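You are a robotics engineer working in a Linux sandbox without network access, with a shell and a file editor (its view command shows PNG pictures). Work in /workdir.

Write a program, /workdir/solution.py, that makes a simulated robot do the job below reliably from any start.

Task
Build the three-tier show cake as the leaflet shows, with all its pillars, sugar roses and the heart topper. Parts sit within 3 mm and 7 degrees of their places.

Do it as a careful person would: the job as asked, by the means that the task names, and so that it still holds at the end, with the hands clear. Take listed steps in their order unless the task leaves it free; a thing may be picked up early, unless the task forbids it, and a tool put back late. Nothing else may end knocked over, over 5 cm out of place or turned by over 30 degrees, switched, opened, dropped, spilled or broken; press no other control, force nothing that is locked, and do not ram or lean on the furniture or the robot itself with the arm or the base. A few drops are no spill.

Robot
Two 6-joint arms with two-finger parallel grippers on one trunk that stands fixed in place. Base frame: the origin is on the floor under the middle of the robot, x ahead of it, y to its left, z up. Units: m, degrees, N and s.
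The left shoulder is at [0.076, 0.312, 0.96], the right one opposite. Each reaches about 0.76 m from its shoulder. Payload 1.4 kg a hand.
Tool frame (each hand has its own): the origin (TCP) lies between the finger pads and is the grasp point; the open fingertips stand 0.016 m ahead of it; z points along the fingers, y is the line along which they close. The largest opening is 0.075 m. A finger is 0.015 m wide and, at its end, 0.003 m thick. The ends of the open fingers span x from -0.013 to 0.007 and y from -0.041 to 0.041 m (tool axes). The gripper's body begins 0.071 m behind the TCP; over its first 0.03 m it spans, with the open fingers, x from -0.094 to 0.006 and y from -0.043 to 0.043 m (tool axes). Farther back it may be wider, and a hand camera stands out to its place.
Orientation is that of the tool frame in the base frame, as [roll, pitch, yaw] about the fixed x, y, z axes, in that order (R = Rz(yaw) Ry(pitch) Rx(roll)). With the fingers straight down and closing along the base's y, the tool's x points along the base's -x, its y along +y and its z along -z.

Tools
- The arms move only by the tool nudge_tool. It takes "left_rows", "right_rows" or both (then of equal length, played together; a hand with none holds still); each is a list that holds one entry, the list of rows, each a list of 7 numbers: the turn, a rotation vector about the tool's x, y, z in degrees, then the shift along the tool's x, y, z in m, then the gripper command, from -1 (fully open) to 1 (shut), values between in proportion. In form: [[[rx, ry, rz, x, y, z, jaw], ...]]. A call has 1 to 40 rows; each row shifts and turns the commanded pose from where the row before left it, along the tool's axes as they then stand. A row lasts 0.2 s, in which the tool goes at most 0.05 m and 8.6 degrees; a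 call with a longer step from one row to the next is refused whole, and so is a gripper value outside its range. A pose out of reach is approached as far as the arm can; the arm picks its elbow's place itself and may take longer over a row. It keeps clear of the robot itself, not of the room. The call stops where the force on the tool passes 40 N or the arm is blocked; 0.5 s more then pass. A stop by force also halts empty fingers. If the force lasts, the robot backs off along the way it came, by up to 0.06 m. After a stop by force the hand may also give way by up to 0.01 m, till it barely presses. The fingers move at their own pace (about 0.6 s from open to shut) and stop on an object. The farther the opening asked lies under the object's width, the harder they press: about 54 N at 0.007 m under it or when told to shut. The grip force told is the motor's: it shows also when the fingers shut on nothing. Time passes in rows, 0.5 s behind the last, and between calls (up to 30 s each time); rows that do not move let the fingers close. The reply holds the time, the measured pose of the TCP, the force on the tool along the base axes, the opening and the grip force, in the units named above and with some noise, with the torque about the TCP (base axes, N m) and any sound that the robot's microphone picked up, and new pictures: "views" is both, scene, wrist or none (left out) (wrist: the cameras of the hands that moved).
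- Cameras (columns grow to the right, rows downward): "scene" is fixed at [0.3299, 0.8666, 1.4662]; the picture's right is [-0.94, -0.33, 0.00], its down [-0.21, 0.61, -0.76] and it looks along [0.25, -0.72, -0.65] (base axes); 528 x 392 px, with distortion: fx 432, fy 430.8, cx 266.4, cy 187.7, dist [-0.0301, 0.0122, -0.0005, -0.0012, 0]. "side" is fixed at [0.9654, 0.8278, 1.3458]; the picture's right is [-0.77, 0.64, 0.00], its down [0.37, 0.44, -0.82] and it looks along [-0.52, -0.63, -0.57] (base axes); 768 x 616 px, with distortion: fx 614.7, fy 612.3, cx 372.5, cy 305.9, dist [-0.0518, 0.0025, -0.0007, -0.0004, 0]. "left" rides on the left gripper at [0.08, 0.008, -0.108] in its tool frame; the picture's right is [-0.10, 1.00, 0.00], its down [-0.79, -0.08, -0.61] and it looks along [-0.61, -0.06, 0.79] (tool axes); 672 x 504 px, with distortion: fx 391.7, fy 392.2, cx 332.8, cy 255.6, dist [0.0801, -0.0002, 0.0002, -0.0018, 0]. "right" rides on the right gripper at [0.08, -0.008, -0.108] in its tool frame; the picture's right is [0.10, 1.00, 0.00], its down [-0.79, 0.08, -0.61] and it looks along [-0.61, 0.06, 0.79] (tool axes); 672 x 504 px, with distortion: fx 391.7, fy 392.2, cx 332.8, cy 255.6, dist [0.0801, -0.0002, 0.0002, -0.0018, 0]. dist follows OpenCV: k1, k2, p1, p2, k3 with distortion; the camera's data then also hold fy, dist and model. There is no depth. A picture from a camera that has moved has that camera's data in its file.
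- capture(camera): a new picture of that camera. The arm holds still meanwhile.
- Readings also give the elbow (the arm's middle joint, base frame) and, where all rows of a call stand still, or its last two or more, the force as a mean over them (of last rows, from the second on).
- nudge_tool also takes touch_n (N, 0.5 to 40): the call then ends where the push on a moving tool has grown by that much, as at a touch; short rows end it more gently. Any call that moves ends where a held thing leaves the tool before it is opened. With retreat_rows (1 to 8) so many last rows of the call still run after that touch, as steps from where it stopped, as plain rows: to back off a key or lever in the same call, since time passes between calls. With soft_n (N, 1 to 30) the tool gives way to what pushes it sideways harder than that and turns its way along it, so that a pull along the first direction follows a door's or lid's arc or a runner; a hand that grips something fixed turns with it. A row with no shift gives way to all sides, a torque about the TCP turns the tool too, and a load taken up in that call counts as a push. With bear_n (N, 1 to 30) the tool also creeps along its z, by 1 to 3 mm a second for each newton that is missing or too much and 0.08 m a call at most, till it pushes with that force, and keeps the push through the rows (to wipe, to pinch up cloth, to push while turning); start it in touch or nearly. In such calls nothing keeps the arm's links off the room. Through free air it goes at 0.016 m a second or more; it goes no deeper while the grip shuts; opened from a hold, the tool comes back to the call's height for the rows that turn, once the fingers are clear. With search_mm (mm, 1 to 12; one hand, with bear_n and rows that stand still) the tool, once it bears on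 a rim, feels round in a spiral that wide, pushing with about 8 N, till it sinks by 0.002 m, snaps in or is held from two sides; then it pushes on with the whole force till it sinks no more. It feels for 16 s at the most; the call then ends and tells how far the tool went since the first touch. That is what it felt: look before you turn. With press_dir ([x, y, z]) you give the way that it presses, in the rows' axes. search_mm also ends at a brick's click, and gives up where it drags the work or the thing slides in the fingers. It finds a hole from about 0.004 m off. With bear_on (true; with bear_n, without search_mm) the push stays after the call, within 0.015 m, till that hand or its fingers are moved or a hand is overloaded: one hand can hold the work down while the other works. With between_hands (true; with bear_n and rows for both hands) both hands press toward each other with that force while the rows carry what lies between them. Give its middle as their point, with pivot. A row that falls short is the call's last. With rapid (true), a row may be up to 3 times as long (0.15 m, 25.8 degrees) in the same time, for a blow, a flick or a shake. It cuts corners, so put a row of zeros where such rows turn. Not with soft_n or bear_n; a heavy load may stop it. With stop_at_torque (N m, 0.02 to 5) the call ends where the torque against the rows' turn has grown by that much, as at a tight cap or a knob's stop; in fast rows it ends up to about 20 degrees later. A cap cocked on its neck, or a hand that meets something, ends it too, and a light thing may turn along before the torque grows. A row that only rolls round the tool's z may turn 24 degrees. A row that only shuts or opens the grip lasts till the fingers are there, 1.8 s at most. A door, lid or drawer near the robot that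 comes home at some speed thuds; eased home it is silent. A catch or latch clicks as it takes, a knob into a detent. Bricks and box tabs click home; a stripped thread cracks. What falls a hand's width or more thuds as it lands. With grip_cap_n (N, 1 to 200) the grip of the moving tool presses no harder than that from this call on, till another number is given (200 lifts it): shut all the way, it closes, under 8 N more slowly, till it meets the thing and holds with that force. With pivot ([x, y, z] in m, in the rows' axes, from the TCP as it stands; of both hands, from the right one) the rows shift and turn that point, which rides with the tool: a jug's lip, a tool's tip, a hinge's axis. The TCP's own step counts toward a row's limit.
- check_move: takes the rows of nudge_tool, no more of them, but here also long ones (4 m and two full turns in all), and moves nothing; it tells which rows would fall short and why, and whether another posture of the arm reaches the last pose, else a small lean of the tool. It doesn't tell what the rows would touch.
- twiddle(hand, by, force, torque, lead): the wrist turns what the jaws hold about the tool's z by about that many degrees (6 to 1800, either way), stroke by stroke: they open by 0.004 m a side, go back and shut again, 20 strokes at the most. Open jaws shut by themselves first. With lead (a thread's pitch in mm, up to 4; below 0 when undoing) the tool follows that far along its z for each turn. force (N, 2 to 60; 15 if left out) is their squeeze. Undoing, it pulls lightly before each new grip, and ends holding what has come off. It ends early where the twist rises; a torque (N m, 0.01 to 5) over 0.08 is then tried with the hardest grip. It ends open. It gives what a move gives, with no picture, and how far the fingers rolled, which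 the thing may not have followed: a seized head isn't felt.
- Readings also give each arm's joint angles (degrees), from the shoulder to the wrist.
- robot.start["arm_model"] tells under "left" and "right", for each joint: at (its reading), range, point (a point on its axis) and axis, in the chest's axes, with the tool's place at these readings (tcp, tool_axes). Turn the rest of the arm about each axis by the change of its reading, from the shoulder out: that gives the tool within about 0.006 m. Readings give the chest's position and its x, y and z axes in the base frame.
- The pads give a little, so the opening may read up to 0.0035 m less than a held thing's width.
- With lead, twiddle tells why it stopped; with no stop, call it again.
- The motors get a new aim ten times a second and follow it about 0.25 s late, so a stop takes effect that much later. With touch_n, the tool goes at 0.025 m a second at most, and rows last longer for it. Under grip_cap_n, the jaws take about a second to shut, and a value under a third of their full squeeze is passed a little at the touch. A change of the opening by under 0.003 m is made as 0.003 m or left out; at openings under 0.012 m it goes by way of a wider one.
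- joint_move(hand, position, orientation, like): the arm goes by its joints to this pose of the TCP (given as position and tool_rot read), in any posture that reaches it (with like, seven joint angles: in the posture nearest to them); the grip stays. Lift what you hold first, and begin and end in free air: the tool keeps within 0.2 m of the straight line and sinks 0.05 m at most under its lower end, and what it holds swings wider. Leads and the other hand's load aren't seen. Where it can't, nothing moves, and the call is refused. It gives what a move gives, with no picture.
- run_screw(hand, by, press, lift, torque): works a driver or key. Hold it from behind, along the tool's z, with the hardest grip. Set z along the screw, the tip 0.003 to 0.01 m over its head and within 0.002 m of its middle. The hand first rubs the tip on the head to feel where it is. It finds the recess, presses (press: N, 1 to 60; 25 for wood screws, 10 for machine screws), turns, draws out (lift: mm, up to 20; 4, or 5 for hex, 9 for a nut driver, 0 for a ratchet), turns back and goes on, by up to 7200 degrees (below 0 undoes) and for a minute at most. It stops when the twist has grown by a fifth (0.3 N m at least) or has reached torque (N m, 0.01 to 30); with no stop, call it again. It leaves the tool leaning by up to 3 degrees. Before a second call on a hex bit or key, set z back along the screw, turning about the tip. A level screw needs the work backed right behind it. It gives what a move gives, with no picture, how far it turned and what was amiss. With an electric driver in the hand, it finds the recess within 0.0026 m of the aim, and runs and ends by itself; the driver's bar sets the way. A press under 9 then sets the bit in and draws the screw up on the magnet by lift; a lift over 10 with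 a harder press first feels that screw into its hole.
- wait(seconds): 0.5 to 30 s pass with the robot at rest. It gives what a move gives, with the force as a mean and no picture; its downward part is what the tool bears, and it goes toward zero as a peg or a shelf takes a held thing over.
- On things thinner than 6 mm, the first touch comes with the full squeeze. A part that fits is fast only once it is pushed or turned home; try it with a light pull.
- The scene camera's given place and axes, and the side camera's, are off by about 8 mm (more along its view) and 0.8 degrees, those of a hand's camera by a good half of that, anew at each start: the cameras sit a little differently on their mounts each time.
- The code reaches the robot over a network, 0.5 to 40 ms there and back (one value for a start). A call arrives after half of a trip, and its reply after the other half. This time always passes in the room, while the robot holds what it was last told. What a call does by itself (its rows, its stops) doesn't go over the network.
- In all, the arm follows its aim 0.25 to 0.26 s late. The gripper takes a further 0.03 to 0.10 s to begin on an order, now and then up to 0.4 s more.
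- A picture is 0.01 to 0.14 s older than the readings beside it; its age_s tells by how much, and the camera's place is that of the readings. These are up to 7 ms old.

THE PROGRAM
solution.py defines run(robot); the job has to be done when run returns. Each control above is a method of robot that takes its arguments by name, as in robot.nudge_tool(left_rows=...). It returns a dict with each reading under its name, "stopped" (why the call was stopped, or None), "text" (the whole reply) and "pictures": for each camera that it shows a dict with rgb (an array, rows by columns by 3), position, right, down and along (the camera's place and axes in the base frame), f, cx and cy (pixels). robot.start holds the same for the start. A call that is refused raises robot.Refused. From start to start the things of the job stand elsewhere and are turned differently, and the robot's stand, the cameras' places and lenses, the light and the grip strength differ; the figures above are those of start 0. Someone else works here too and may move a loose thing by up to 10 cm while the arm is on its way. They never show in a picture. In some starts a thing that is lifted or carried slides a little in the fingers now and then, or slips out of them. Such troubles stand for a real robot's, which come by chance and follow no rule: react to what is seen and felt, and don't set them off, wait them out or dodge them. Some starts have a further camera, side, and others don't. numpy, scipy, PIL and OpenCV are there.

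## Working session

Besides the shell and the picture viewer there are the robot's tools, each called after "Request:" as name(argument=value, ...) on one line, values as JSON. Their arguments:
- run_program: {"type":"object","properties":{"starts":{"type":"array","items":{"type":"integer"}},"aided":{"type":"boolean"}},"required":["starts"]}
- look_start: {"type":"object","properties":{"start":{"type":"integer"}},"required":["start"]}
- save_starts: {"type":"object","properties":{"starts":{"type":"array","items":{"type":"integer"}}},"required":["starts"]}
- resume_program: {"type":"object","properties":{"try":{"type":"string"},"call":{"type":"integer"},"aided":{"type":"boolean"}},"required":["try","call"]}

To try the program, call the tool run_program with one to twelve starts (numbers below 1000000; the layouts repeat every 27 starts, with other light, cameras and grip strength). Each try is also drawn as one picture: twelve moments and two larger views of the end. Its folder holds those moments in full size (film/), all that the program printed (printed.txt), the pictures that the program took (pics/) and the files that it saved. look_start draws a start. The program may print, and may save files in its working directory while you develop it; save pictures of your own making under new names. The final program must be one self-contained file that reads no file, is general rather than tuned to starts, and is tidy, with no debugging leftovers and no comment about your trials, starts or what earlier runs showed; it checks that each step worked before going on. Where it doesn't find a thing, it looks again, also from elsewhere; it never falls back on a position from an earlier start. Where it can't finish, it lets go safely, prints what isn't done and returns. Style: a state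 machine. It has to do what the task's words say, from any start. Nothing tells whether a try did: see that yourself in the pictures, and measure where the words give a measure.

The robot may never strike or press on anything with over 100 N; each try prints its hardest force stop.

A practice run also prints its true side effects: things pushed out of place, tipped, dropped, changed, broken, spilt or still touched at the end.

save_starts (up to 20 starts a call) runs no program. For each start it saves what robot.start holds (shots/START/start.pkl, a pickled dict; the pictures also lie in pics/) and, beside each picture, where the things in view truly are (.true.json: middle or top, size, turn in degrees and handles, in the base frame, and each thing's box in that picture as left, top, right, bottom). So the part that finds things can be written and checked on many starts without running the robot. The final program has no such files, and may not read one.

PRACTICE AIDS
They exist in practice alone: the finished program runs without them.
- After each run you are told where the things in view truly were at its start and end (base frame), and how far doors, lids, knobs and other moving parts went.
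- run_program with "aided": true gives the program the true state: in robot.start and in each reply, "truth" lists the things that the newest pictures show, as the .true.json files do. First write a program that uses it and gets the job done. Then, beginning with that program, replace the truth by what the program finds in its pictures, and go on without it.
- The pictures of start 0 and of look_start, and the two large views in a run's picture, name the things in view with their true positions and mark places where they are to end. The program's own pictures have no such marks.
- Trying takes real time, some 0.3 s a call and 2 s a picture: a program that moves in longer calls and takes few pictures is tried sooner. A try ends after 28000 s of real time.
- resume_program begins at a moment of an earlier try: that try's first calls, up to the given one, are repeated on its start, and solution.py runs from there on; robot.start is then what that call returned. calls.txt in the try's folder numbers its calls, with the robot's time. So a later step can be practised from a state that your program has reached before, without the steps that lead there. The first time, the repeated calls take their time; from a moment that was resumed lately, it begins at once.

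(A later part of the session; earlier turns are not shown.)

Request:
run_program(starts=[420,421,422,423,424,425,426,427,428,429,430,431], aided=false)

```text
start 420: the program ran to its end; ended at 791 s after 600 calls; force stops 0; side effects: none; picture: runs/028_start420/film.png
truly, at the start (base frame, m): large dummy tier middle [0.587, 0.028, 0.783], turned -96.0 degrees; medium dummy tier middle [0.464, 0.422, 0.803], turned -92.0 degrees; small dummy tier middle [0.449, -0.335, 0.798], turned -52.0 degrees; long pillar middle [0.472, 0.273, 0.794], turned 90.0 degrees; short pillar middle [0.472, 0.217, 0.786], turned 90.0 degrees; long pillar middle [0.53, 0.273, 0.794], turned 90.0 degrees; short pillar middle [0.53, 0.217, 0.786], turned 90.0 degrees; long pillar middle [0.588, 0.273, 0.794], turned 90.0 degrees; short pillar middle [0.588, 0.217, 0.786], turned 90.0 degrees; pink sugar rose middle [0.472, -0.213, 0.774], turned -120.0 degrees; pink sugar rose middle [0.53, -0.157, 0.774], turned 140.0 degrees; pink sugar rose middle [0.588, -0.213, 0.774], turned -20.0 degrees; red sugar rose middle [0.472, -0.157, 0.778], turned 90.0 degrees; yellow sugar rose middle [0.53, -0.213, 0.774], turned -70.0 degrees; heart topper middle [0.588, -0.157, 0.793], turned -90.0 degrees; wooden riser middle [0.449, -0.335, 0.758], turned 103.0 degrees
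truly, at the end (base frame, m): large dummy tier middle [0.587, 0.028, 0.783], turned -96.0 degrees; medium dummy tier middle [0.586, 0.028, 0.916], turned -96.0 degrees; small dummy tier middle [0.587, 0.029, 1.023], turned -97.0 degrees; long pillar middle [0.633, 0.023, 0.845], turned 85.0 degrees; short pillar middle [0.62, 0.025, 0.965], turned 85.0 degrees; long pillar middle [0.568, 0.07, 0.845], turned 85.0 degrees; short pillar middle [0.573, 0.06, 0.965], turned 83.0 degrees; long pillar middle [0.56, -0.01, 0.845], turned 84.0 degrees; short pillar middle [0.566, 0.001, 0.965], turned 85.0 degrees; pink sugar rose middle [0.619, -0.043, 0.825], turned -125.0 degrees; pink sugar rose middle [0.633, 0.092, 0.825], turned 135.0 degrees; pink sugar rose middle [0.51, 0.036, 0.825], turned -26.0 degrees; red sugar rose middle [0.587, 0.029, 0.829], turned 85.0 degrees; yellow sugar rose middle [0.587, 0.027, 0.953], turned -50.0 degrees; heart topper middle [0.586, 0.029, 1.074], turned -96.0 degrees; wooden riser middle [0.464, 0.422, 0.758], turned 62.0 degrees
the cake is built

start 421: the program ran to its end; ended at 727 s after 546 calls; force stops 0; side effects: none; picture: runs/028_start421/film.png
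truly, at the start (base frame, m): large dummy tier middle [0.617, 0.034, 0.783], turned -88.0 degrees; medium dummy tier middle [0.615, 0.462, 0.803], turned -96.0 degrees; small dummy tier middle [0.639, -0.354, 0.798], turned -90.0 degrees; long pillar middle [0.472, 0.273, 0.794], turned 90.0 degrees; short pillar middle [0.472, 0.217, 0.786], turned 90.0 degrees; long pillar middle [0.53, 0.273, 0.794], turned 90.0 degrees; short pillar middle [0.53, 0.217, 0.786], turned 90.0 degrees; long pillar middle [0.588, 0.273, 0.794], turned 90.0 degrees; short pillar middle [0.588, 0.217, 0.786], turned 90.0 degrees; pink sugar rose middle [0.434, -0.208, 0.774], turned -119.0 degrees; pink sugar rose middle [0.491, -0.152, 0.774], turned 141.0 degrees; pink sugar rose middle [0.55, -0.207, 0.774], turned -19.0 degrees; red sugar rose middle [0.433, -0.152, 0.778], turned 91.0 degrees; yellow sugar rose middle [0.492, -0.208, 0.774], turned -69.0 degrees; heart topper middle [0.549, -0.151, 0.793], turned -89.0 degrees; flower rack middle [0.491, -0.18, 0.758], turned -89.0 degrees
truly, at the end (base frame, m): large dummy tier middle [0.617, 0.034, 0.783], turned -88.0 degrees; medium dummy tier middle [0.617, 0.034, 0.916], turned -88.0 degrees; small dummy tier middle [0.616, 0.034, 1.023], turned -88.0 degrees; long pillar middle [0.663, 0.036, 0.845], turned 92.0 degrees; short pillar middle [0.651, 0.036, 0.965], turned 82.0 degrees; long pillar middle [0.593, 0.073, 0.845], turned 92.0 degrees; short pillar middle [0.599, 0.063, 0.965], turned 92.0 degrees; long pillar middle [0.596, -0.007, 0.845], turned 91.0 degrees; short pillar middle [0.601, 0.004, 0.965], turned 118.0 degrees; pink sugar rose middle [0.659, -0.032, 0.825], turned -83.0 degrees; pink sugar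 rose middle [0.654, 0.103, 0.825], turned 151.0 degrees; pink sugar rose middle [0.539, 0.032, 0.825], turned -18.0 degrees; red sugar rose middle [0.617, 0.035, 0.829], turned 92.0 degrees; yellow sugar rose middle [0.617, 0.034, 0.953], turned -68.0 degrees; heart topper middle [0.616, 0.034, 1.074], turned -87.0 degrees; flower rack middle [0.492, -0.18, 0.758], turned -89.0 degrees
the cake is built

start 422: the program ran to its end; ended at 719 s after 559 calls; force stops 0; side effects: none; picture: runs/028_start422/film.png
truly, at the start (base frame, m): large dummy tier middle [0.582, 0.019, 0.783], turned -87.0 degrees; medium dummy tier middle [0.557, 0.427, 0.803], turned -97.0 degrees; small dummy tier middle [0.491, -0.364, 0.798], turned -83.0 degrees; long pillar middle [0.472, 0.255, 0.794], turned 93.0 degrees; short pillar middle [0.475, 0.2, 0.786], turned 93.0 degrees; long pillar middle [0.53, 0.259, 0.794], turned 93.0 degrees; short pillar middle [0.533, 0.203, 0.786], turned 93.0 degrees; long pillar middle [0.587, 0.262, 0.794], turned 93.0 degrees; short pillar middle [0.591, 0.206, 0.786], turned 93.0 degrees; pink sugar rose middle [0.472, -0.213, 0.774], turned -120.0 degrees; pink sugar rose middle [0.53, -0.157, 0.774], turned 140.0 degrees; pink sugar rose middle [0.588, -0.213, 0.774], turned -20.0 degrees; red sugar rose middle [0.472, -0.157, 0.778], turned 90.0 degrees; yellow sugar rose middle [0.53, -0.213, 0.774], turned -70.0 degrees; heart topper middle [0.588, -0.157, 0.793], turned -90.0 degrees; wooden riser middle [0.491, -0.364, 0.758], turned 72.0 degrees
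truly, at the end (base frame, m): large dummy tier middle [0.582, 0.019, 0.783], turned -87.0 degrees; medium dummy tier middle [0.582, 0.019, 0.916], turned -86.0 degrees; small dummy tier middle [0.582, 0.018, 1.023], turned -86.0 degrees; long pillar middle [0.628, 0.022, 0.845], turned 84.0 degrees; short pillar middle [0.616, 0.021, 0.965], turned 83.0 degrees; long pillar middle [0.557, 0.058, 0.845], turned 93.0 degrees; short pillar middle [0.563, 0.047, 0.965], turned 95.0 degrees; long pillar middle [0.562, -0.022, 0.845], turned 94.0 degrees; short pillar middle [0.567, -0.012, 0.965], turned 96.0 degrees; pink sugar rose middle [0.617, 0.09, 0.825], turned -100.0 degrees; pink sugar rose middle [0.626, -0.046, 0.825], turned 144.0 degrees; pink sugar rose middle [0.505, 0.016, 0.825], turned -17.0 degrees; red sugar rose middle [0.582, 0.02, 0.829], turned 93.0 degrees; yellow sugar rose middle [0.582, 0.02, 0.953], turned -69.0 degrees; heart topper middle [0.582, 0.019, 1.074], turned -86.0 degrees; wooden riser middle [0.491, -0.364, 0.758], turned 73.0 degrees
the cake is built

start 423: the program ran to its end; ended at 767 s after 581 calls; force stops 0; side effects: none; picture: runs/028_start423/film.png
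truly, at the start (base frame, m): large dummy tier middle [0.612, 0.04, 0.783], turned -86.0 degrees; medium dummy tier middle [0.54, 0.451, 0.803], turned -35.0 degrees; small dummy tier middle [0.518, -0.345, 0.798], turned -55.0 degrees; long pillar middle [0.472, 0.273, 0.794], turned 90.0 degrees; short pillar middle [0.472, 0.217, 0.786], turned 90.0 degrees; long pillar middle [0.53, 0.273, 0.794], turned 90.0 degrees; short pillar middle [0.53, 0.217, 0.786], turned 90.0 degrees; long pillar middle [0.588, 0.273, 0.794], turned 90.0 degrees; short pillar middle [0.588, 0.217, 0.786], turned 90.0 degrees; pink sugar rose middle [0.49, -0.198, 0.774], turned -117.0 degrees; pink sugar rose middle [0.545, -0.138, 0.774], turned 143.0 degrees; pink sugar rose middle [0.606, -0.191, 0.774], turned -17.0 degrees; red sugar rose middle [0.487, -0.142, 0.778], turned 93.0 degrees; yellow sugar rose middle [0.548, -0.194, 0.774], turned -67.0 degrees; heart topper middle [0.603, -0.135, 0.793], turned -87.0 degrees; wooden riser middle [0.54, 0.451, 0.758], turned 120.0 degrees
truly, at the end (base frame, m): large dummy tier middle [0.612, 0.04, 0.783], turned -86.0 degrees; medium dummy tier middle [0.612, 0.04, 0.916], turned -86.0 degrees; small dummy tier middle [0.611, 0.04, 1.023], turned -86.0 degrees; long pillar middle [0.658, 0.043, 0.845], turned 94.0 degrees; short pillar middle [0.645, 0.042, 0.965], turned 98.0 degrees; long pillar middle [0.586, 0.078, 0.845], turned 94.0 degrees; short pillar middle [0.592, 0.068, 0.965], turned 92.0 degrees; long pillar middle [0.591, -0.001, 0.845], turned 90.0 degrees; short pillar middle [0.596, 0.009, 0.965], turned 94.0 degrees; pink sugar rose middle [0.656, -0.024, 0.825], turned -116.0 degrees; pink sugar rose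 middle [0.647, 0.11, 0.825], turned 144.0 degrees; pink sugar rose middle [0.534, 0.036, 0.825], turned -16.0 degrees; red sugar rose middle [0.612, 0.041, 0.829], turned 94.0 degrees; yellow sugar rose middle [0.611, 0.04, 0.953], turned -69.0 degrees; heart topper middle [0.61, 0.04, 1.074], turned -87.0 degrees; wooden riser middle [0.518, -0.345, 0.758], turned 101.0 degrees
the cake is built

start 424: the program ran to its end; ended at 755 s after 566 calls; force stops 0; side effects: none; picture: runs/028_start424/film.png
truly, at the start (base frame, m): large dummy tier middle [0.593, 0.033, 0.783], turned -93.0 degrees; medium dummy tier middle [0.505, 0.448, 0.803], turned -46.0 degrees; small dummy tier middle [0.552, -0.357, 0.798], turned -70.0 degrees; long pillar middle [0.472, 0.273, 0.794], turned 90.0 degrees; short pillar middle [0.472, 0.217, 0.786], turned 90.0 degrees; long pillar middle [0.53, 0.273, 0.794], turned 90.0 degrees; short pillar middle [0.53, 0.217, 0.786], turned 90.0 degrees; long pillar middle [0.588, 0.273, 0.794], turned 90.0 degrees; short pillar middle [0.588, 0.217, 0.786], turned 90.0 degrees; pink sugar rose middle [0.454, -0.207, 0.774], turned -122.0 degrees; pink sugar rose middle [0.514, -0.154, 0.774], turned 138.0 degrees; pink sugar rose middle [0.57, -0.212, 0.774], turned -22.0 degrees; red sugar rose middle [0.456, -0.151, 0.778], turned 88.0 degrees; yellow sugar rose middle [0.512, -0.21, 0.774], turned -72.0 degrees; heart topper middle [0.572, -0.156, 0.793], turned -92.0 degrees; wooden riser middle [0.505, 0.448, 0.758], turned 109.0 degrees
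truly, at the end (base frame, m): large dummy tier middle [0.593, 0.033, 0.783], turned -93.0 degrees; medium dummy tier middle [0.593, 0.032, 0.916], turned -94.0 degrees; small dummy tier middle [0.593, 0.032, 1.023], turned -94.0 degrees; long pillar middle [0.639, 0.029, 0.845], turned 85.0 degrees; short pillar middle [0.627, 0.03, 0.965], turned 96.0 degrees; long pillar middle [0.572, 0.074, 0.845], turned 87.0 degrees; short pillar middle [0.578, 0.063, 0.965], turned 85.0 degrees; long pillar middle [0.567, -0.006, 0.845], turned 85.0 degrees; short pillar middle [0.574, 0.004, 0.965], turned 86.0 degrees; pink sugar rose middle [0.628, -0.037, 0.825], turned -124.0 degrees; pink sugar rose middle [0.637, 0.098, 0.825], turned 137.0 degrees; pink sugar rose middle [0.515, 0.038, 0.825], turned -23.0 degrees; red sugar rose middle [0.594, 0.032, 0.829], turned 87.0 degrees; yellow sugar rose middle [0.594, 0.032, 0.953], turned -74.0 degrees; heart topper middle [0.593, 0.031, 1.074], turned -93.0 degrees; wooden riser middle [0.505, 0.448, 0.758], turned 109.0 degrees
the cake is built

start 425: the program ran to its end; ended at 740 s after 563 calls; force stops 0; side effects: none; picture: runs/028_start425/film.png
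truly, at the start (base frame, m): large dummy tier middle [0.53, 0.033, 0.783], turned -94.0 degrees; medium dummy tier middle [0.531, 0.406, 0.803], turned -84.0 degrees; small dummy tier middle [0.644, -0.371, 0.798], turned -34.0 degrees; long pillar middle [0.472, 0.273, 0.794], turned 90.0 degrees; short pillar middle [0.472, 0.217, 0.786], turned 90.0 degrees; long pillar middle [0.53, 0.273, 0.794], turned 90.0 degrees; short pillar middle [0.53, 0.217, 0.786], turned 90.0 degrees; long pillar middle [0.588, 0.273, 0.794], turned 90.0 degrees; short pillar middle [0.588, 0.217, 0.786], turned 90.0 degrees; pink sugar rose middle [0.48, -0.204, 0.774], turned -118.0 degrees; pink sugar rose middle [0.536, -0.146, 0.774], turned 142.0 degrees; pink sugar rose middle [0.596, -0.2, 0.774], turned -18.0 degrees; red sugar rose middle [0.478, -0.148, 0.778], turned 92.0 degrees; yellow sugar rose middle [0.538, -0.202, 0.774], turned -68.0 degrees; heart topper middle [0.594, -0.144, 0.793], turned -88.0 degrees; wooden riser middle [0.531, 0.406, 0.758], turned 71.0 degrees
truly, at the end (base frame, m): large dummy tier middle [0.53, 0.033, 0.783], turned -94.0 degrees; medium dummy tier middle [0.53, 0.033, 0.916], turned -93.0 degrees; small dummy tier middle [0.53, 0.033, 1.023], turned -93.0 degrees; long pillar middle [0.577, 0.031, 0.845], turned 86.0 degrees; short pillar middle [0.564, 0.031, 0.965], turned 86.0 degrees; long pillar middle [0.509, 0.075, 0.845], turned 86.0 degrees; short pillar middle [0.514, 0.063, 0.965], turned 90.0 degrees; long pillar middle [0.505, -0.006, 0.845], turned 86.0 degrees; short pillar middle [0.512, 0.004, 0.965], turned 87.0 degrees; pink sugar rose middle [0.574, 0.098, 0.825], turned -126.0 degrees; pink sugar rose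 middle [0.565, -0.036, 0.825], turned 137.0 degrees; pink sugar rose middle [0.453, 0.039, 0.825], turned -23.0 degrees; red sugar rose middle [0.531, 0.034, 0.829], turned 87.0 degrees; yellow sugar rose middle [0.53, 0.034, 0.953], turned -72.0 degrees; heart topper middle [0.53, 0.033, 1.074], turned -94.0 degrees; wooden riser middle [0.531, 0.406, 0.758], turned 71.0 degrees
the cake is built

start 426: the program ran to its end; ended at 784 s after 605 calls; force stops 0; side effects: none; picture: runs/028_start426/film.png
truly, at the start (base frame, m): large dummy tier middle [0.584, 0.023, 0.783], turned -85.0 degrees; medium dummy tier middle [0.637, 0.434, 0.803], turned -91.0 degrees; small dummy tier middle [0.636, -0.35, 0.798], turned -64.0 degrees; long pillar middle [0.435, 0.259, 0.794], turned 93.0 degrees; short pillar middle [0.439, 0.203, 0.786], turned 93.0 degrees; long pillar middle [0.493, 0.262, 0.794], turned 93.0 degrees; short pillar middle [0.496, 0.206, 0.786], turned 93.0 degrees; long pillar middle [0.551, 0.266, 0.794], turned 93.0 degrees; short pillar middle [0.554, 0.21, 0.786], turned 93.0 degrees; pink sugar rose middle [0.472, -0.213, 0.774], turned -120.0 degrees; pink sugar rose middle [0.53, -0.157, 0.774], turned 140.0 degrees; pink sugar rose middle [0.588, -0.213, 0.774], turned -20.0 degrees; red sugar rose middle [0.472, -0.157, 0.778], turned 90.0 degrees; yellow sugar rose middle [0.53, -0.213, 0.774], turned -70.0 degrees; heart topper middle [0.588, -0.157, 0.793], turned -90.0 degrees; pillar rack middle [0.495, 0.234, 0.758], turned -87.0 degrees
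truly, at the end (base frame, m): large dummy tier middle [0.584, 0.023, 0.783], turned -85.0 degrees; medium dummy tier middle [0.583, 0.022, 0.916], turned -85.0 degrees; small dummy tier middle [0.582, 0.023, 1.023], turned -85.0 degrees; long pillar middle [0.629, 0.027, 0.845], turned 95.0 degrees; short pillar middle [0.617, 0.026, 0.965], turned 110.0 degrees; long pillar middle [0.557, 0.06, 0.845], turned 96.0 degrees; short pillar middle [0.563, 0.051, 0.965], turned 98.0 degrees; long pillar middle [0.564, -0.019, 0.845], turned 96.0 degrees; short pillar middle [0.568, -0.008, 0.965], turned 95.0 degrees; pink sugar rose middle [0.616, 0.094, 0.825], turned -96.0 degrees; pink sugar rose middle [0.629, -0.04, 0.825], turned 146.0 degrees; pink sugar rose middle [0.506, 0.016, 0.825], turned -15.0 degrees; red sugar rose middle [0.584, 0.024, 0.829], turned 96.0 degrees; yellow sugar rose middle [0.584, 0.023, 0.953], turned -65.0 degrees; heart topper middle [0.582, 0.023, 1.074], turned -84.0 degrees; pillar rack middle [0.495, 0.234, 0.758], turned -87.0 degrees
the cake is built

start 427: the program ran to its end; ended at 774 s after 582 calls; force stops 0; side effects: none; picture: runs/028_start427/film.png
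truly, at the start (base frame, m): large dummy tier middle [0.54, 0.021, 0.783], turned -95.0 degrees; medium dummy tier middle [0.526, 0.426, 0.803], turned -46.0 degrees; small dummy tier middle [0.602, -0.337, 0.798], turned -57.0 degrees; long pillar middle [0.457, 0.269, 0.794], turned 90.0 degrees; short pillar middle [0.458, 0.213, 0.786], turned 90.0 degrees; long pillar middle [0.515, 0.27, 0.794], turned 90.0 degrees; short pillar middle [0.516, 0.214, 0.786], turned 90.0 degrees; long pillar middle [0.573, 0.27, 0.794], turned 90.0 degrees; short pillar middle [0.574, 0.214, 0.786], turned 90.0 degrees; pink sugar rose middle [0.472, -0.213, 0.774], turned -120.0 degrees; pink sugar rose middle [0.53, -0.157, 0.774], turned 140.0 degrees; pink sugar rose middle [0.588, -0.213, 0.774], turned -20.0 degrees; red sugar rose middle [0.472, -0.157, 0.778], turned 90.0 degrees; yellow sugar rose middle [0.53, -0.213, 0.774], turned -70.0 degrees; heart topper middle [0.588, -0.157, 0.793], turned -90.0 degrees; wooden riser middle [0.526, 0.426, 0.758], turned 109.0 degrees
truly, at the end (base frame, m): large dummy tier middle [0.54, 0.021, 0.783], turned -95.0 degrees; medium dummy tier middle [0.541, 0.021, 0.916], turned -94.0 degrees; small dummy tier middle [0.54, 0.021, 1.023], turned -94.0 degrees; long pillar middle [0.587, 0.017, 0.845], turned 83.0 degrees; short pillar middle [0.574, 0.018, 0.965], turned 85.0 degrees; long pillar middle [0.521, 0.063, 0.845], turned 86.0 degrees; short pillar middle [0.525, 0.051, 0.965], turned 90.0 degrees; long pillar middle [0.514, -0.017, 0.845], turned 85.0 degrees; short pillar middle [0.521, -0.008, 0.965], turned 89.0 degrees; pink sugar rose middle [0.585, 0.086, 0.825], turned -125.0 degrees; pink sugar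 rose middle [0.574, -0.049, 0.825], turned 135.0 degrees; pink sugar rose middle [0.463, 0.028, 0.825], turned -25.0 degrees; red sugar rose middle [0.541, 0.021, 0.829], turned 85.0 degrees; yellow sugar rose middle [0.54, 0.02, 0.953], turned -74.0 degrees; heart topper middle [0.539, 0.021, 1.074], turned -94.0 degrees; wooden riser middle [0.526, 0.426, 0.758], turned 109.0 degrees
the cake is built

start 428: the program ran to its end; ended at 758 s after 574 calls; force stops 0; side effects: none; picture: runs/028_start428/film.png
truly, at the start (base frame, m): large dummy tier middle [0.556, 0.026, 0.783], turned -96.0 degrees; medium dummy tier middle [0.627, 0.415, 0.803], turned -82.0 degrees; small dummy tier middle [0.553, -0.357, 0.798], turned -33.0 degrees; long pillar middle [0.472, 0.273, 0.794], turned 90.0 degrees; short pillar middle [0.472, 0.217, 0.786], turned 90.0 degrees; long pillar middle [0.53, 0.273, 0.794], turned 90.0 degrees; short pillar middle [0.53, 0.217, 0.786], turned 90.0 degrees; long pillar middle [0.588, 0.273, 0.794], turned 90.0 degrees; short pillar middle [0.588, 0.217, 0.786], turned 90.0 degrees; pink sugar rose middle [0.472, -0.213, 0.774], turned -120.0 degrees; pink sugar rose middle [0.53, -0.157, 0.774], turned 140.0 degrees; pink sugar rose middle [0.588, -0.213, 0.774], turned -20.0 degrees; red sugar rose middle [0.472, -0.157, 0.778], turned 90.0 degrees; yellow sugar rose middle [0.53, -0.213, 0.774], turned -70.0 degrees; heart topper middle [0.588, -0.157, 0.793], turned -90.0 degrees; wooden riser middle [0.553, -0.357, 0.758], turned 122.0 degrees
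truly, at the end (base frame, m): large dummy tier middle [0.556, 0.026, 0.783], turned -96.0 degrees; medium dummy tier middle [0.556, 0.027, 0.916], turned -96.0 degrees; small dummy tier middle [0.556, 0.027, 1.023], turned -97.0 degrees; long pillar middle [0.602, 0.022, 0.845], turned 84.0 degrees; short pillar middle [0.59, 0.023, 0.965], turned 85.0 degrees; long pillar middle [0.537, 0.068, 0.845], turned 86.0 degrees; short pillar middle [0.543, 0.058, 0.965], turned 83.0 degrees; long pillar middle [0.529, -0.011, 0.845], turned 84.0 degrees; short pillar middle [0.536, -0.001, 0.965], turned 86.0 degrees; pink sugar rose middle [0.602, 0.09, 0.825], turned -126.0 degrees; pink sugar rose middle [0.589, -0.044, 0.825], turned 134.0 degrees; pink sugar rose middle [0.48, 0.034, 0.825], turned -25.0 degrees; red sugar rose middle [0.557, 0.027, 0.829], turned 84.0 degrees; yellow sugar rose middle [0.556, 0.027, 0.953], turned -75.0 degrees; heart topper middle [0.556, 0.027, 1.074], turned -97.0 degrees; wooden riser middle [0.553, -0.357, 0.758], turned 122.0 degrees
the cake is built

start 429: the program ran to its end; ended at 797 s after 618 calls; force stops 0; side effects: none; picture: runs/028_start429/film.png
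truly, at the start (base frame, m): large dummy tier middle [0.61, 0.029, 0.783], turned -81.0 degrees; medium dummy tier middle [0.661, 0.412, 0.803], turned -89.0 degrees; small dummy tier middle [0.476, -0.322, 0.798], turned -79.0 degrees; long pillar middle [0.472, 0.273, 0.794], turned 90.0 degrees; short pillar middle [0.472, 0.217, 0.786], turned 90.0 degrees; long pillar middle [0.53, 0.273, 0.794], turned 90.0 degrees; short pillar middle [0.53, 0.217, 0.786], turned 90.0 degrees; long pillar middle [0.588, 0.273, 0.794], turned 90.0 degrees; short pillar middle [0.588, 0.217, 0.786], turned 90.0 degrees; pink sugar rose middle [0.472, -0.213, 0.774], turned -120.0 degrees; pink sugar rose middle [0.53, -0.157, 0.774], turned 140.0 degrees; pink sugar rose middle [0.588, -0.213, 0.774], turned -20.0 degrees; red sugar rose middle [0.472, -0.157, 0.778], turned 90.0 degrees; yellow sugar rose middle [0.53, -0.213, 0.774], turned -70.0 degrees; heart topper middle [0.588, -0.157, 0.793], turned -90.0 degrees; wooden riser middle [0.476, -0.322, 0.758], turned 76.0 degrees
truly, at the end (base frame, m): large dummy tier middle [0.61, 0.029, 0.783], turned -81.0 degrees; medium dummy tier middle [0.61, 0.029, 0.916], turned -82.0 degrees; small dummy tier middle [0.61, 0.03, 1.023], turned -81.0 degrees; long pillar middle [0.656, 0.036, 0.845], turned 98.0 degrees; short pillar middle [0.643, 0.034, 0.965], turned 98.0 degrees; long pillar middle [0.581, 0.065, 0.845], turned 99.0 degrees; short pillar middle [0.588, 0.056, 0.965], turned 98.0 degrees; long pillar middle [0.593, -0.014, 0.845], turned 99.0 degrees; short pillar middle [0.597, -0.002, 0.965], turned 99.0 degrees; pink sugar rose middle [0.639, 0.102, 0.825], turned -92.0 degrees; pink sugar rose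 middle [0.66, -0.031, 0.825], turned 150.0 degrees; pink sugar rose middle [0.533, 0.017, 0.825], turned -11.0 degrees; red sugar rose middle [0.611, 0.03, 0.829], turned 99.0 degrees; yellow sugar rose middle [0.609, 0.029, 0.953], turned -46.0 degrees; heart topper middle [0.61, 0.03, 1.074], turned -81.0 degrees; wooden riser middle [0.476, -0.322, 0.758], turned 76.0 degrees
the cake is built

start 430: the program ran to its end; ended at 769 s after 570 calls; force stops 0; side effects: none; picture: runs/028_start430/film.png
truly, at the start (base frame, m): large dummy tier middle [0.549, 0.043, 0.783], turned -92.0 degrees; medium dummy tier middle [0.548, 0.423, 0.803], turned -99.0 degrees; small dummy tier middle [0.493, -0.336, 0.798], turned -79.0 degrees; long pillar middle [0.472, 0.273, 0.794], turned 90.0 degrees; short pillar middle [0.472, 0.217, 0.786], turned 90.0 degrees; long pillar middle [0.53, 0.273, 0.794], turned 90.0 degrees; short pillar middle [0.53, 0.217, 0.786], turned 90.0 degrees; long pillar middle [0.588, 0.273, 0.794], turned 90.0 degrees; short pillar middle [0.588, 0.217, 0.786], turned 90.0 degrees; pink sugar rose middle [0.492, -0.203, 0.774], turned -117.0 degrees; pink sugar rose middle [0.547, -0.144, 0.774], turned 143.0 degrees; pink sugar rose middle [0.608, -0.197, 0.774], turned -17.0 degrees; red sugar rose middle [0.489, -0.147, 0.778], turned 93.0 degrees; yellow sugar rose middle [0.55, -0.2, 0.774], turned -67.0 degrees; heart topper middle [0.605, -0.141, 0.793], turned -87.0 degrees; wooden riser middle [0.493, -0.336, 0.758], turned 76.0 degrees
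truly, at the end (base frame, m): large dummy tier middle [0.549, 0.043, 0.783], turned -92.0 degrees; medium dummy tier middle [0.55, 0.042, 0.916], turned -92.0 degrees; small dummy tier middle [0.55, 0.043, 1.023], turned -92.0 degrees; long pillar middle [0.596, 0.041, 0.845], turned 88.0 degrees; short pillar middle [0.584, 0.041, 0.965], turned 89.0 degrees; long pillar middle [0.528, 0.084, 0.845], turned 88.0 degrees; short pillar middle [0.534, 0.072, 0.965], turned 89.0 degrees; long pillar middle [0.525, 0.004, 0.845], turned 88.0 degrees; short pillar middle [0.531, 0.014, 0.965], turned 88.0 degrees; pink sugar rose middle [0.591, 0.11, 0.825], turned -123.0 degrees; pink sugar rose middle [0.587, -0.025, 0.825], turned 138.0 degrees; pink sugar rose middle [0.471, 0.047, 0.825], turned -23.0 degrees; red sugar rose middle [0.55, 0.043, 0.829], turned 86.0 degrees; yellow sugar rose middle [0.55, 0.043, 0.953], turned -68.0 degrees; heart topper middle [0.549, 0.043, 1.074], turned -92.0 degrees; wooden riser middle [0.493, -0.336, 0.758], turned 76.0 degrees
the cake is built

start 431: the program ran to its end; ended at 786 s after 584 calls; force stops 0; side effects: none; picture: runs/028_start431/film.png
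truly, at the start (base frame, m): large dummy tier middle [0.609, 0.039, 0.783], turned -95.0 degrees; medium dummy tier middle [0.483, 0.451, 0.803], turned -28.0 degrees; small dummy tier middle [0.629, -0.367, 0.798], turned -33.0 degrees; long pillar middle [0.472, 0.273, 0.794], turned 90.0 degrees; short pillar middle [0.472, 0.217, 0.786], turned 90.0 degrees; long pillar middle [0.53, 0.273, 0.794], turned 90.0 degrees; short pillar middle [0.53, 0.217, 0.786], turned 90.0 degrees; long pillar middle [0.588, 0.273, 0.794], turned 90.0 degrees; short pillar middle [0.588, 0.217, 0.786], turned 90.0 degrees; pink sugar rose middle [0.479, -0.207, 0.774], turned -121.0 degrees; pink sugar rose middle [0.539, -0.153, 0.774], turned 139.0 degrees; pink sugar rose middle [0.595, -0.21, 0.774], turned -21.0 degrees; red sugar rose middle [0.481, -0.151, 0.778], turned 89.0 degrees; yellow sugar rose middle [0.537, -0.209, 0.774], turned -71.0 degrees; heart topper middle [0.597, -0.154, 0.793], turned -91.0 degrees; wooden riser middle [0.483, 0.451, 0.758], turned 127.0 degrees
truly, at the end (base frame, m): large dummy tier middle [0.609, 0.039, 0.783], turned -95.0 degrees; medium dummy tier middle [0.61, 0.039, 0.916], turned -95.0 degrees; small dummy tier middle [0.609, 0.039, 1.023], turned -95.0 degrees; long pillar middle [0.656, 0.035, 0.845], turned 86.0 degrees; short pillar middle [0.644, 0.037, 0.965], turned 99.0 degrees; long pillar middle [0.59, 0.081, 0.845], turned 85.0 degrees; short pillar middle [0.595, 0.07, 0.965], turned 85.0 degrees; long pillar middle [0.583, 0.001, 0.845], turned 86.0 degrees; short pillar middle [0.591, 0.011, 0.965], turned 110.0 degrees; pink sugar rose middle [0.643, -0.031, 0.825], turned -125.0 degrees; pink sugar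 rose middle [0.654, 0.104, 0.825], turned 140.0 degrees; pink sugar rose middle [0.532, 0.046, 0.825], turned -25.0 degrees; red sugar rose middle [0.61, 0.04, 0.829], turned 85.0 degrees; yellow sugar rose middle [0.61, 0.039, 0.953], turned -75.0 degrees; heart topper middle [0.609, 0.039, 1.074], turned -95.0 degrees; wooden riser middle [0.483, 0.451, 0.758], turned 127.0 degrees
the cake is built
```

```bash
cd /workdir; ls runs/028_start420; cat runs/028_start42*/printed.txt runs/028_start43*/printed.txt | sort | uniq -c | cut -c1-150
cat > dev/meas.py <<'E'
import numpy as np
# start: large x y yaw | medium x y yaw | small x y yaw | heart x y yaw | red | yellow | 3 long | 3 short | 3 pink   (mm)
T={420:"587 28 -96 586 28 -96 587 29 -97 586 29 -96 587 29 587 27 633 23 568 70 560 -10 620 25 573 60 566 1 619 -43 633 92 510 36",
421:"617 34 -88 617 34 -88 616 34 -88 616 34 -87 617 35 617 34 663 36 593 73 596 -7 651 36 599 63 601 4 659 -32 654 103 539 32",
422:"582 19 -87 582 19 -86 582 18 -86 582 19 -86 582 20 582 20 628 22 557 58 562 -22 616 21 563 47 567 -12 617 90 626 -46 505 16",
423:"612 40 -86 612 40 -86 611 40 -86 610 40 -87 612 41 611 40 658 43 586 78 591 -1 645 42 592 68 596 9 656 -24 647 110 534 36",
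424:"593 33 -93 593 32 -94 593 32 -94 593 31 -93 594 32 594 32 639 29 572 74 567 -6 627 30 578 63 574 4 628 -37 637 98 515 38",
425:"530 33 -94 530 33 -93 530 33 -93 530 33 -94 531 34 530 34 577 31 509 75 505 -6 564 31 514 63 512 4 574 98 565 -36 453 39",
426:"584 23 -85 583 22 -85 582 23 -85 582 23 -84 584 24 584 23 629 27 557 60 564 -19 617 26 563 51 568 -8 616 94 629 -40 506 16",
427:"540 21 -95 541 21 -94 540 21 -94 539 21 -94 541 21 540 20 587 17 521 63 514 -17 574 18 525 51 521 -8 585 86 574 -49 463 28",
428:"556 26 -96 556 27 -96 556 27 -97 556 27 -97 557 27 556 27 602 22 537 68 529 -11 590 23 543 58 536 -1 602 90 589 -44 480 34",
429:"610 29 -81 610 29 -82 610 30 -81 610 30 -81 611 30 609 29 656 36 581 65 593 -14 643 34 588 56 597 -2 639 102 660 -31 533 17",
430:"549 43 -92 550 42 -92 550 43 -92 549 43 -92 550 43 550 43 596 41 528 84 525 4 584 41 534 72 531 14 591 110 587 -25 471 47",
431:"609 39 -95 610 39 -95 609 39 -95 609 39 -95 610 40 610 39 656 35 590 81 583 1 644 37 595 70 591 11 643 -31 654 104 532 46"}
for s,t in T.items():
    v=np.array(t.split(),float); c=v[:2]; a=np.radians(v[2]+90)
    ring=lambda r,d:np.array([c+r*np.array([np.cos(a+x),np.sin(a+x)]) for x in np.radians(d)])
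    e=[np.linalg.norm(v[i:i+2]-c) for i in (3,6,9,12,14)]
    for i,r,d in ((16,46,(0,120,240)),(22,34,(0,120,240)),(28,78,(60,180,300))):
        e.append(max(np.linalg.norm(ring(r,d)-p,axis=1).min() for p in v[i:i+6].reshape(3,2)))
    print(s,'mm (medium small heart red yellow long short pink)',np.round(e,1),'worst turn',np.abs(v[[5,8,11]]-v[2]).max())
E
python3 dev/meas.py
```

```text
calls.txt
film
film.png
pics
printed.txt
solution.py
     12 the cake is built
420 mm (medium small heart red yellow long short pink) [1.  1.  1.4 1.  1.  0.8 1.1 0.9] worst turn 1.0
421 mm (medium small heart red yellow long short pink) [0.  1.  1.  1.  0.  0.7 0.8 0.7] worst turn 1.0
422 mm (medium small heart red yellow long short pink) [0.  1.  0.  1.  1.  0.9 0.8 1.6] worst turn 1.0
423 mm (medium small heart red yellow long short pink) [0.  1.  2.  1.  1.  0.9 1.2 1.5] worst turn 1.0
424 mm (medium small heart red yellow long short pink) [1.  1.  2.  1.4 1.4 1.6 1.2 1.6] worst turn 1.0
425 mm (medium small heart red yellow long short pink) [0.  0.  0.  1.4 1.  1.6 1.3 1.4] worst turn 1.0
426 mm (medium small heart red yellow long short pink) [1.4 2.  2.  1.  0.  0.9 1.6 1. ] worst turn 1.0
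427 mm (medium small heart red yellow long short pink) [1.  0.  1.  1.  1.  1.2 1.3 1.2] worst turn 1.0
428 mm (medium small heart red yellow long short pink) [1.  1.  1.  1.4 1.  0.8 1.3 1.8] worst turn 1.0
429 mm (medium small heart red yellow long short pink) [0.  1.  1.  1.4 1.  0.6 1.1 1.1] worst turn 1.0
430 mm (medium small heart red yellow long short pink) [1.4 1.  0.  1.  1.  1.1 1.4 1.6] worst turn 0.0
431 mm (medium small heart red yellow long short pink) [1.  0.  0.  1.4 1.  1.2 1.5 1.2] worst turn 0.0
```

View /workdir/runs/028_start426/film.png

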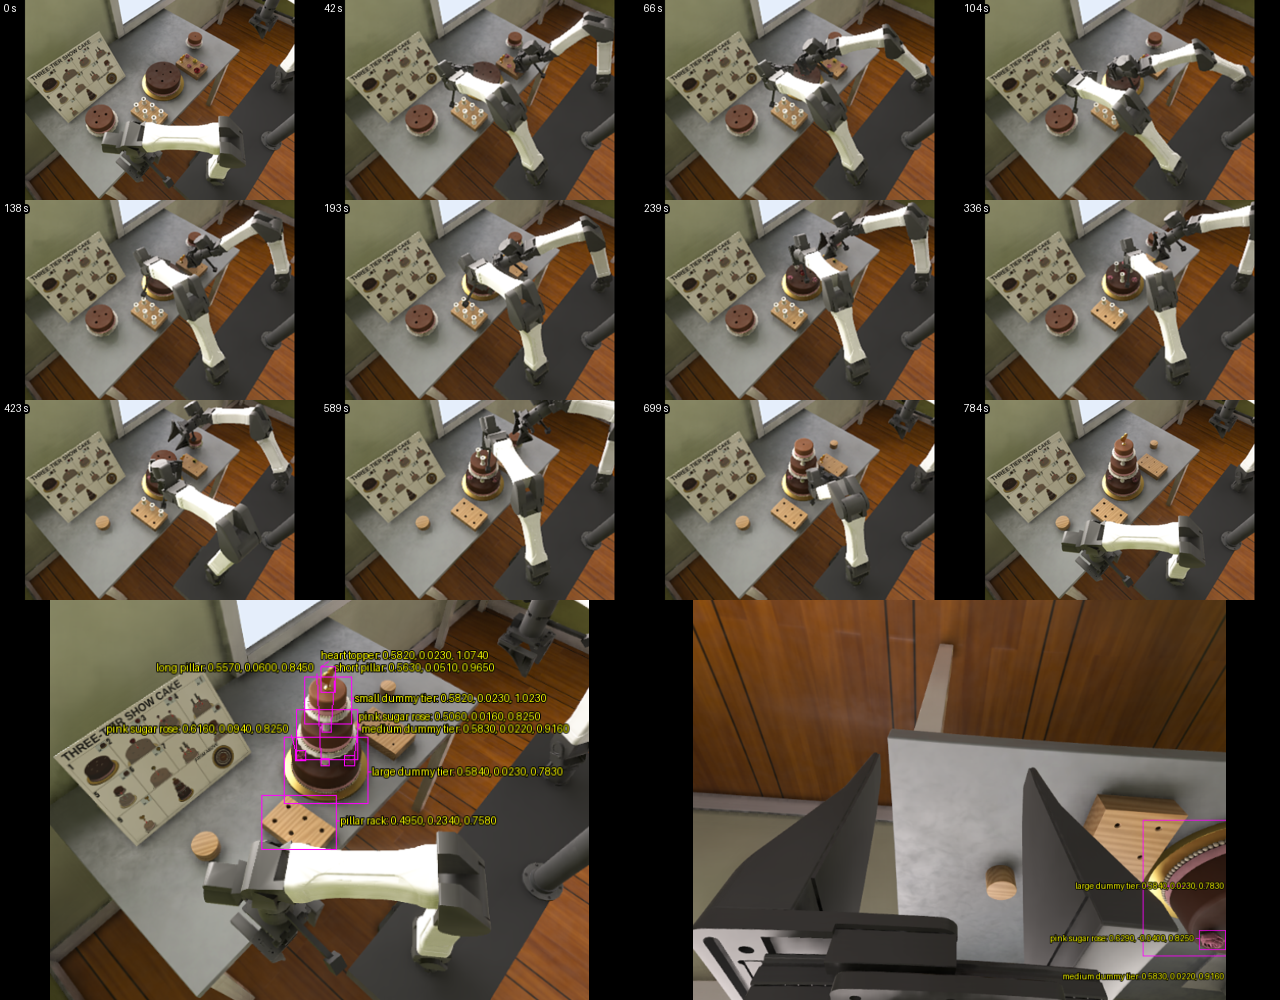

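```bash
cd /workdir && cmp solution.py runs/028_start431/solution.py && echo "solution.py is the file that was tried" && wc -l solution.py
```

```text
solution.py is the file that was tried
2108 solution.py
```

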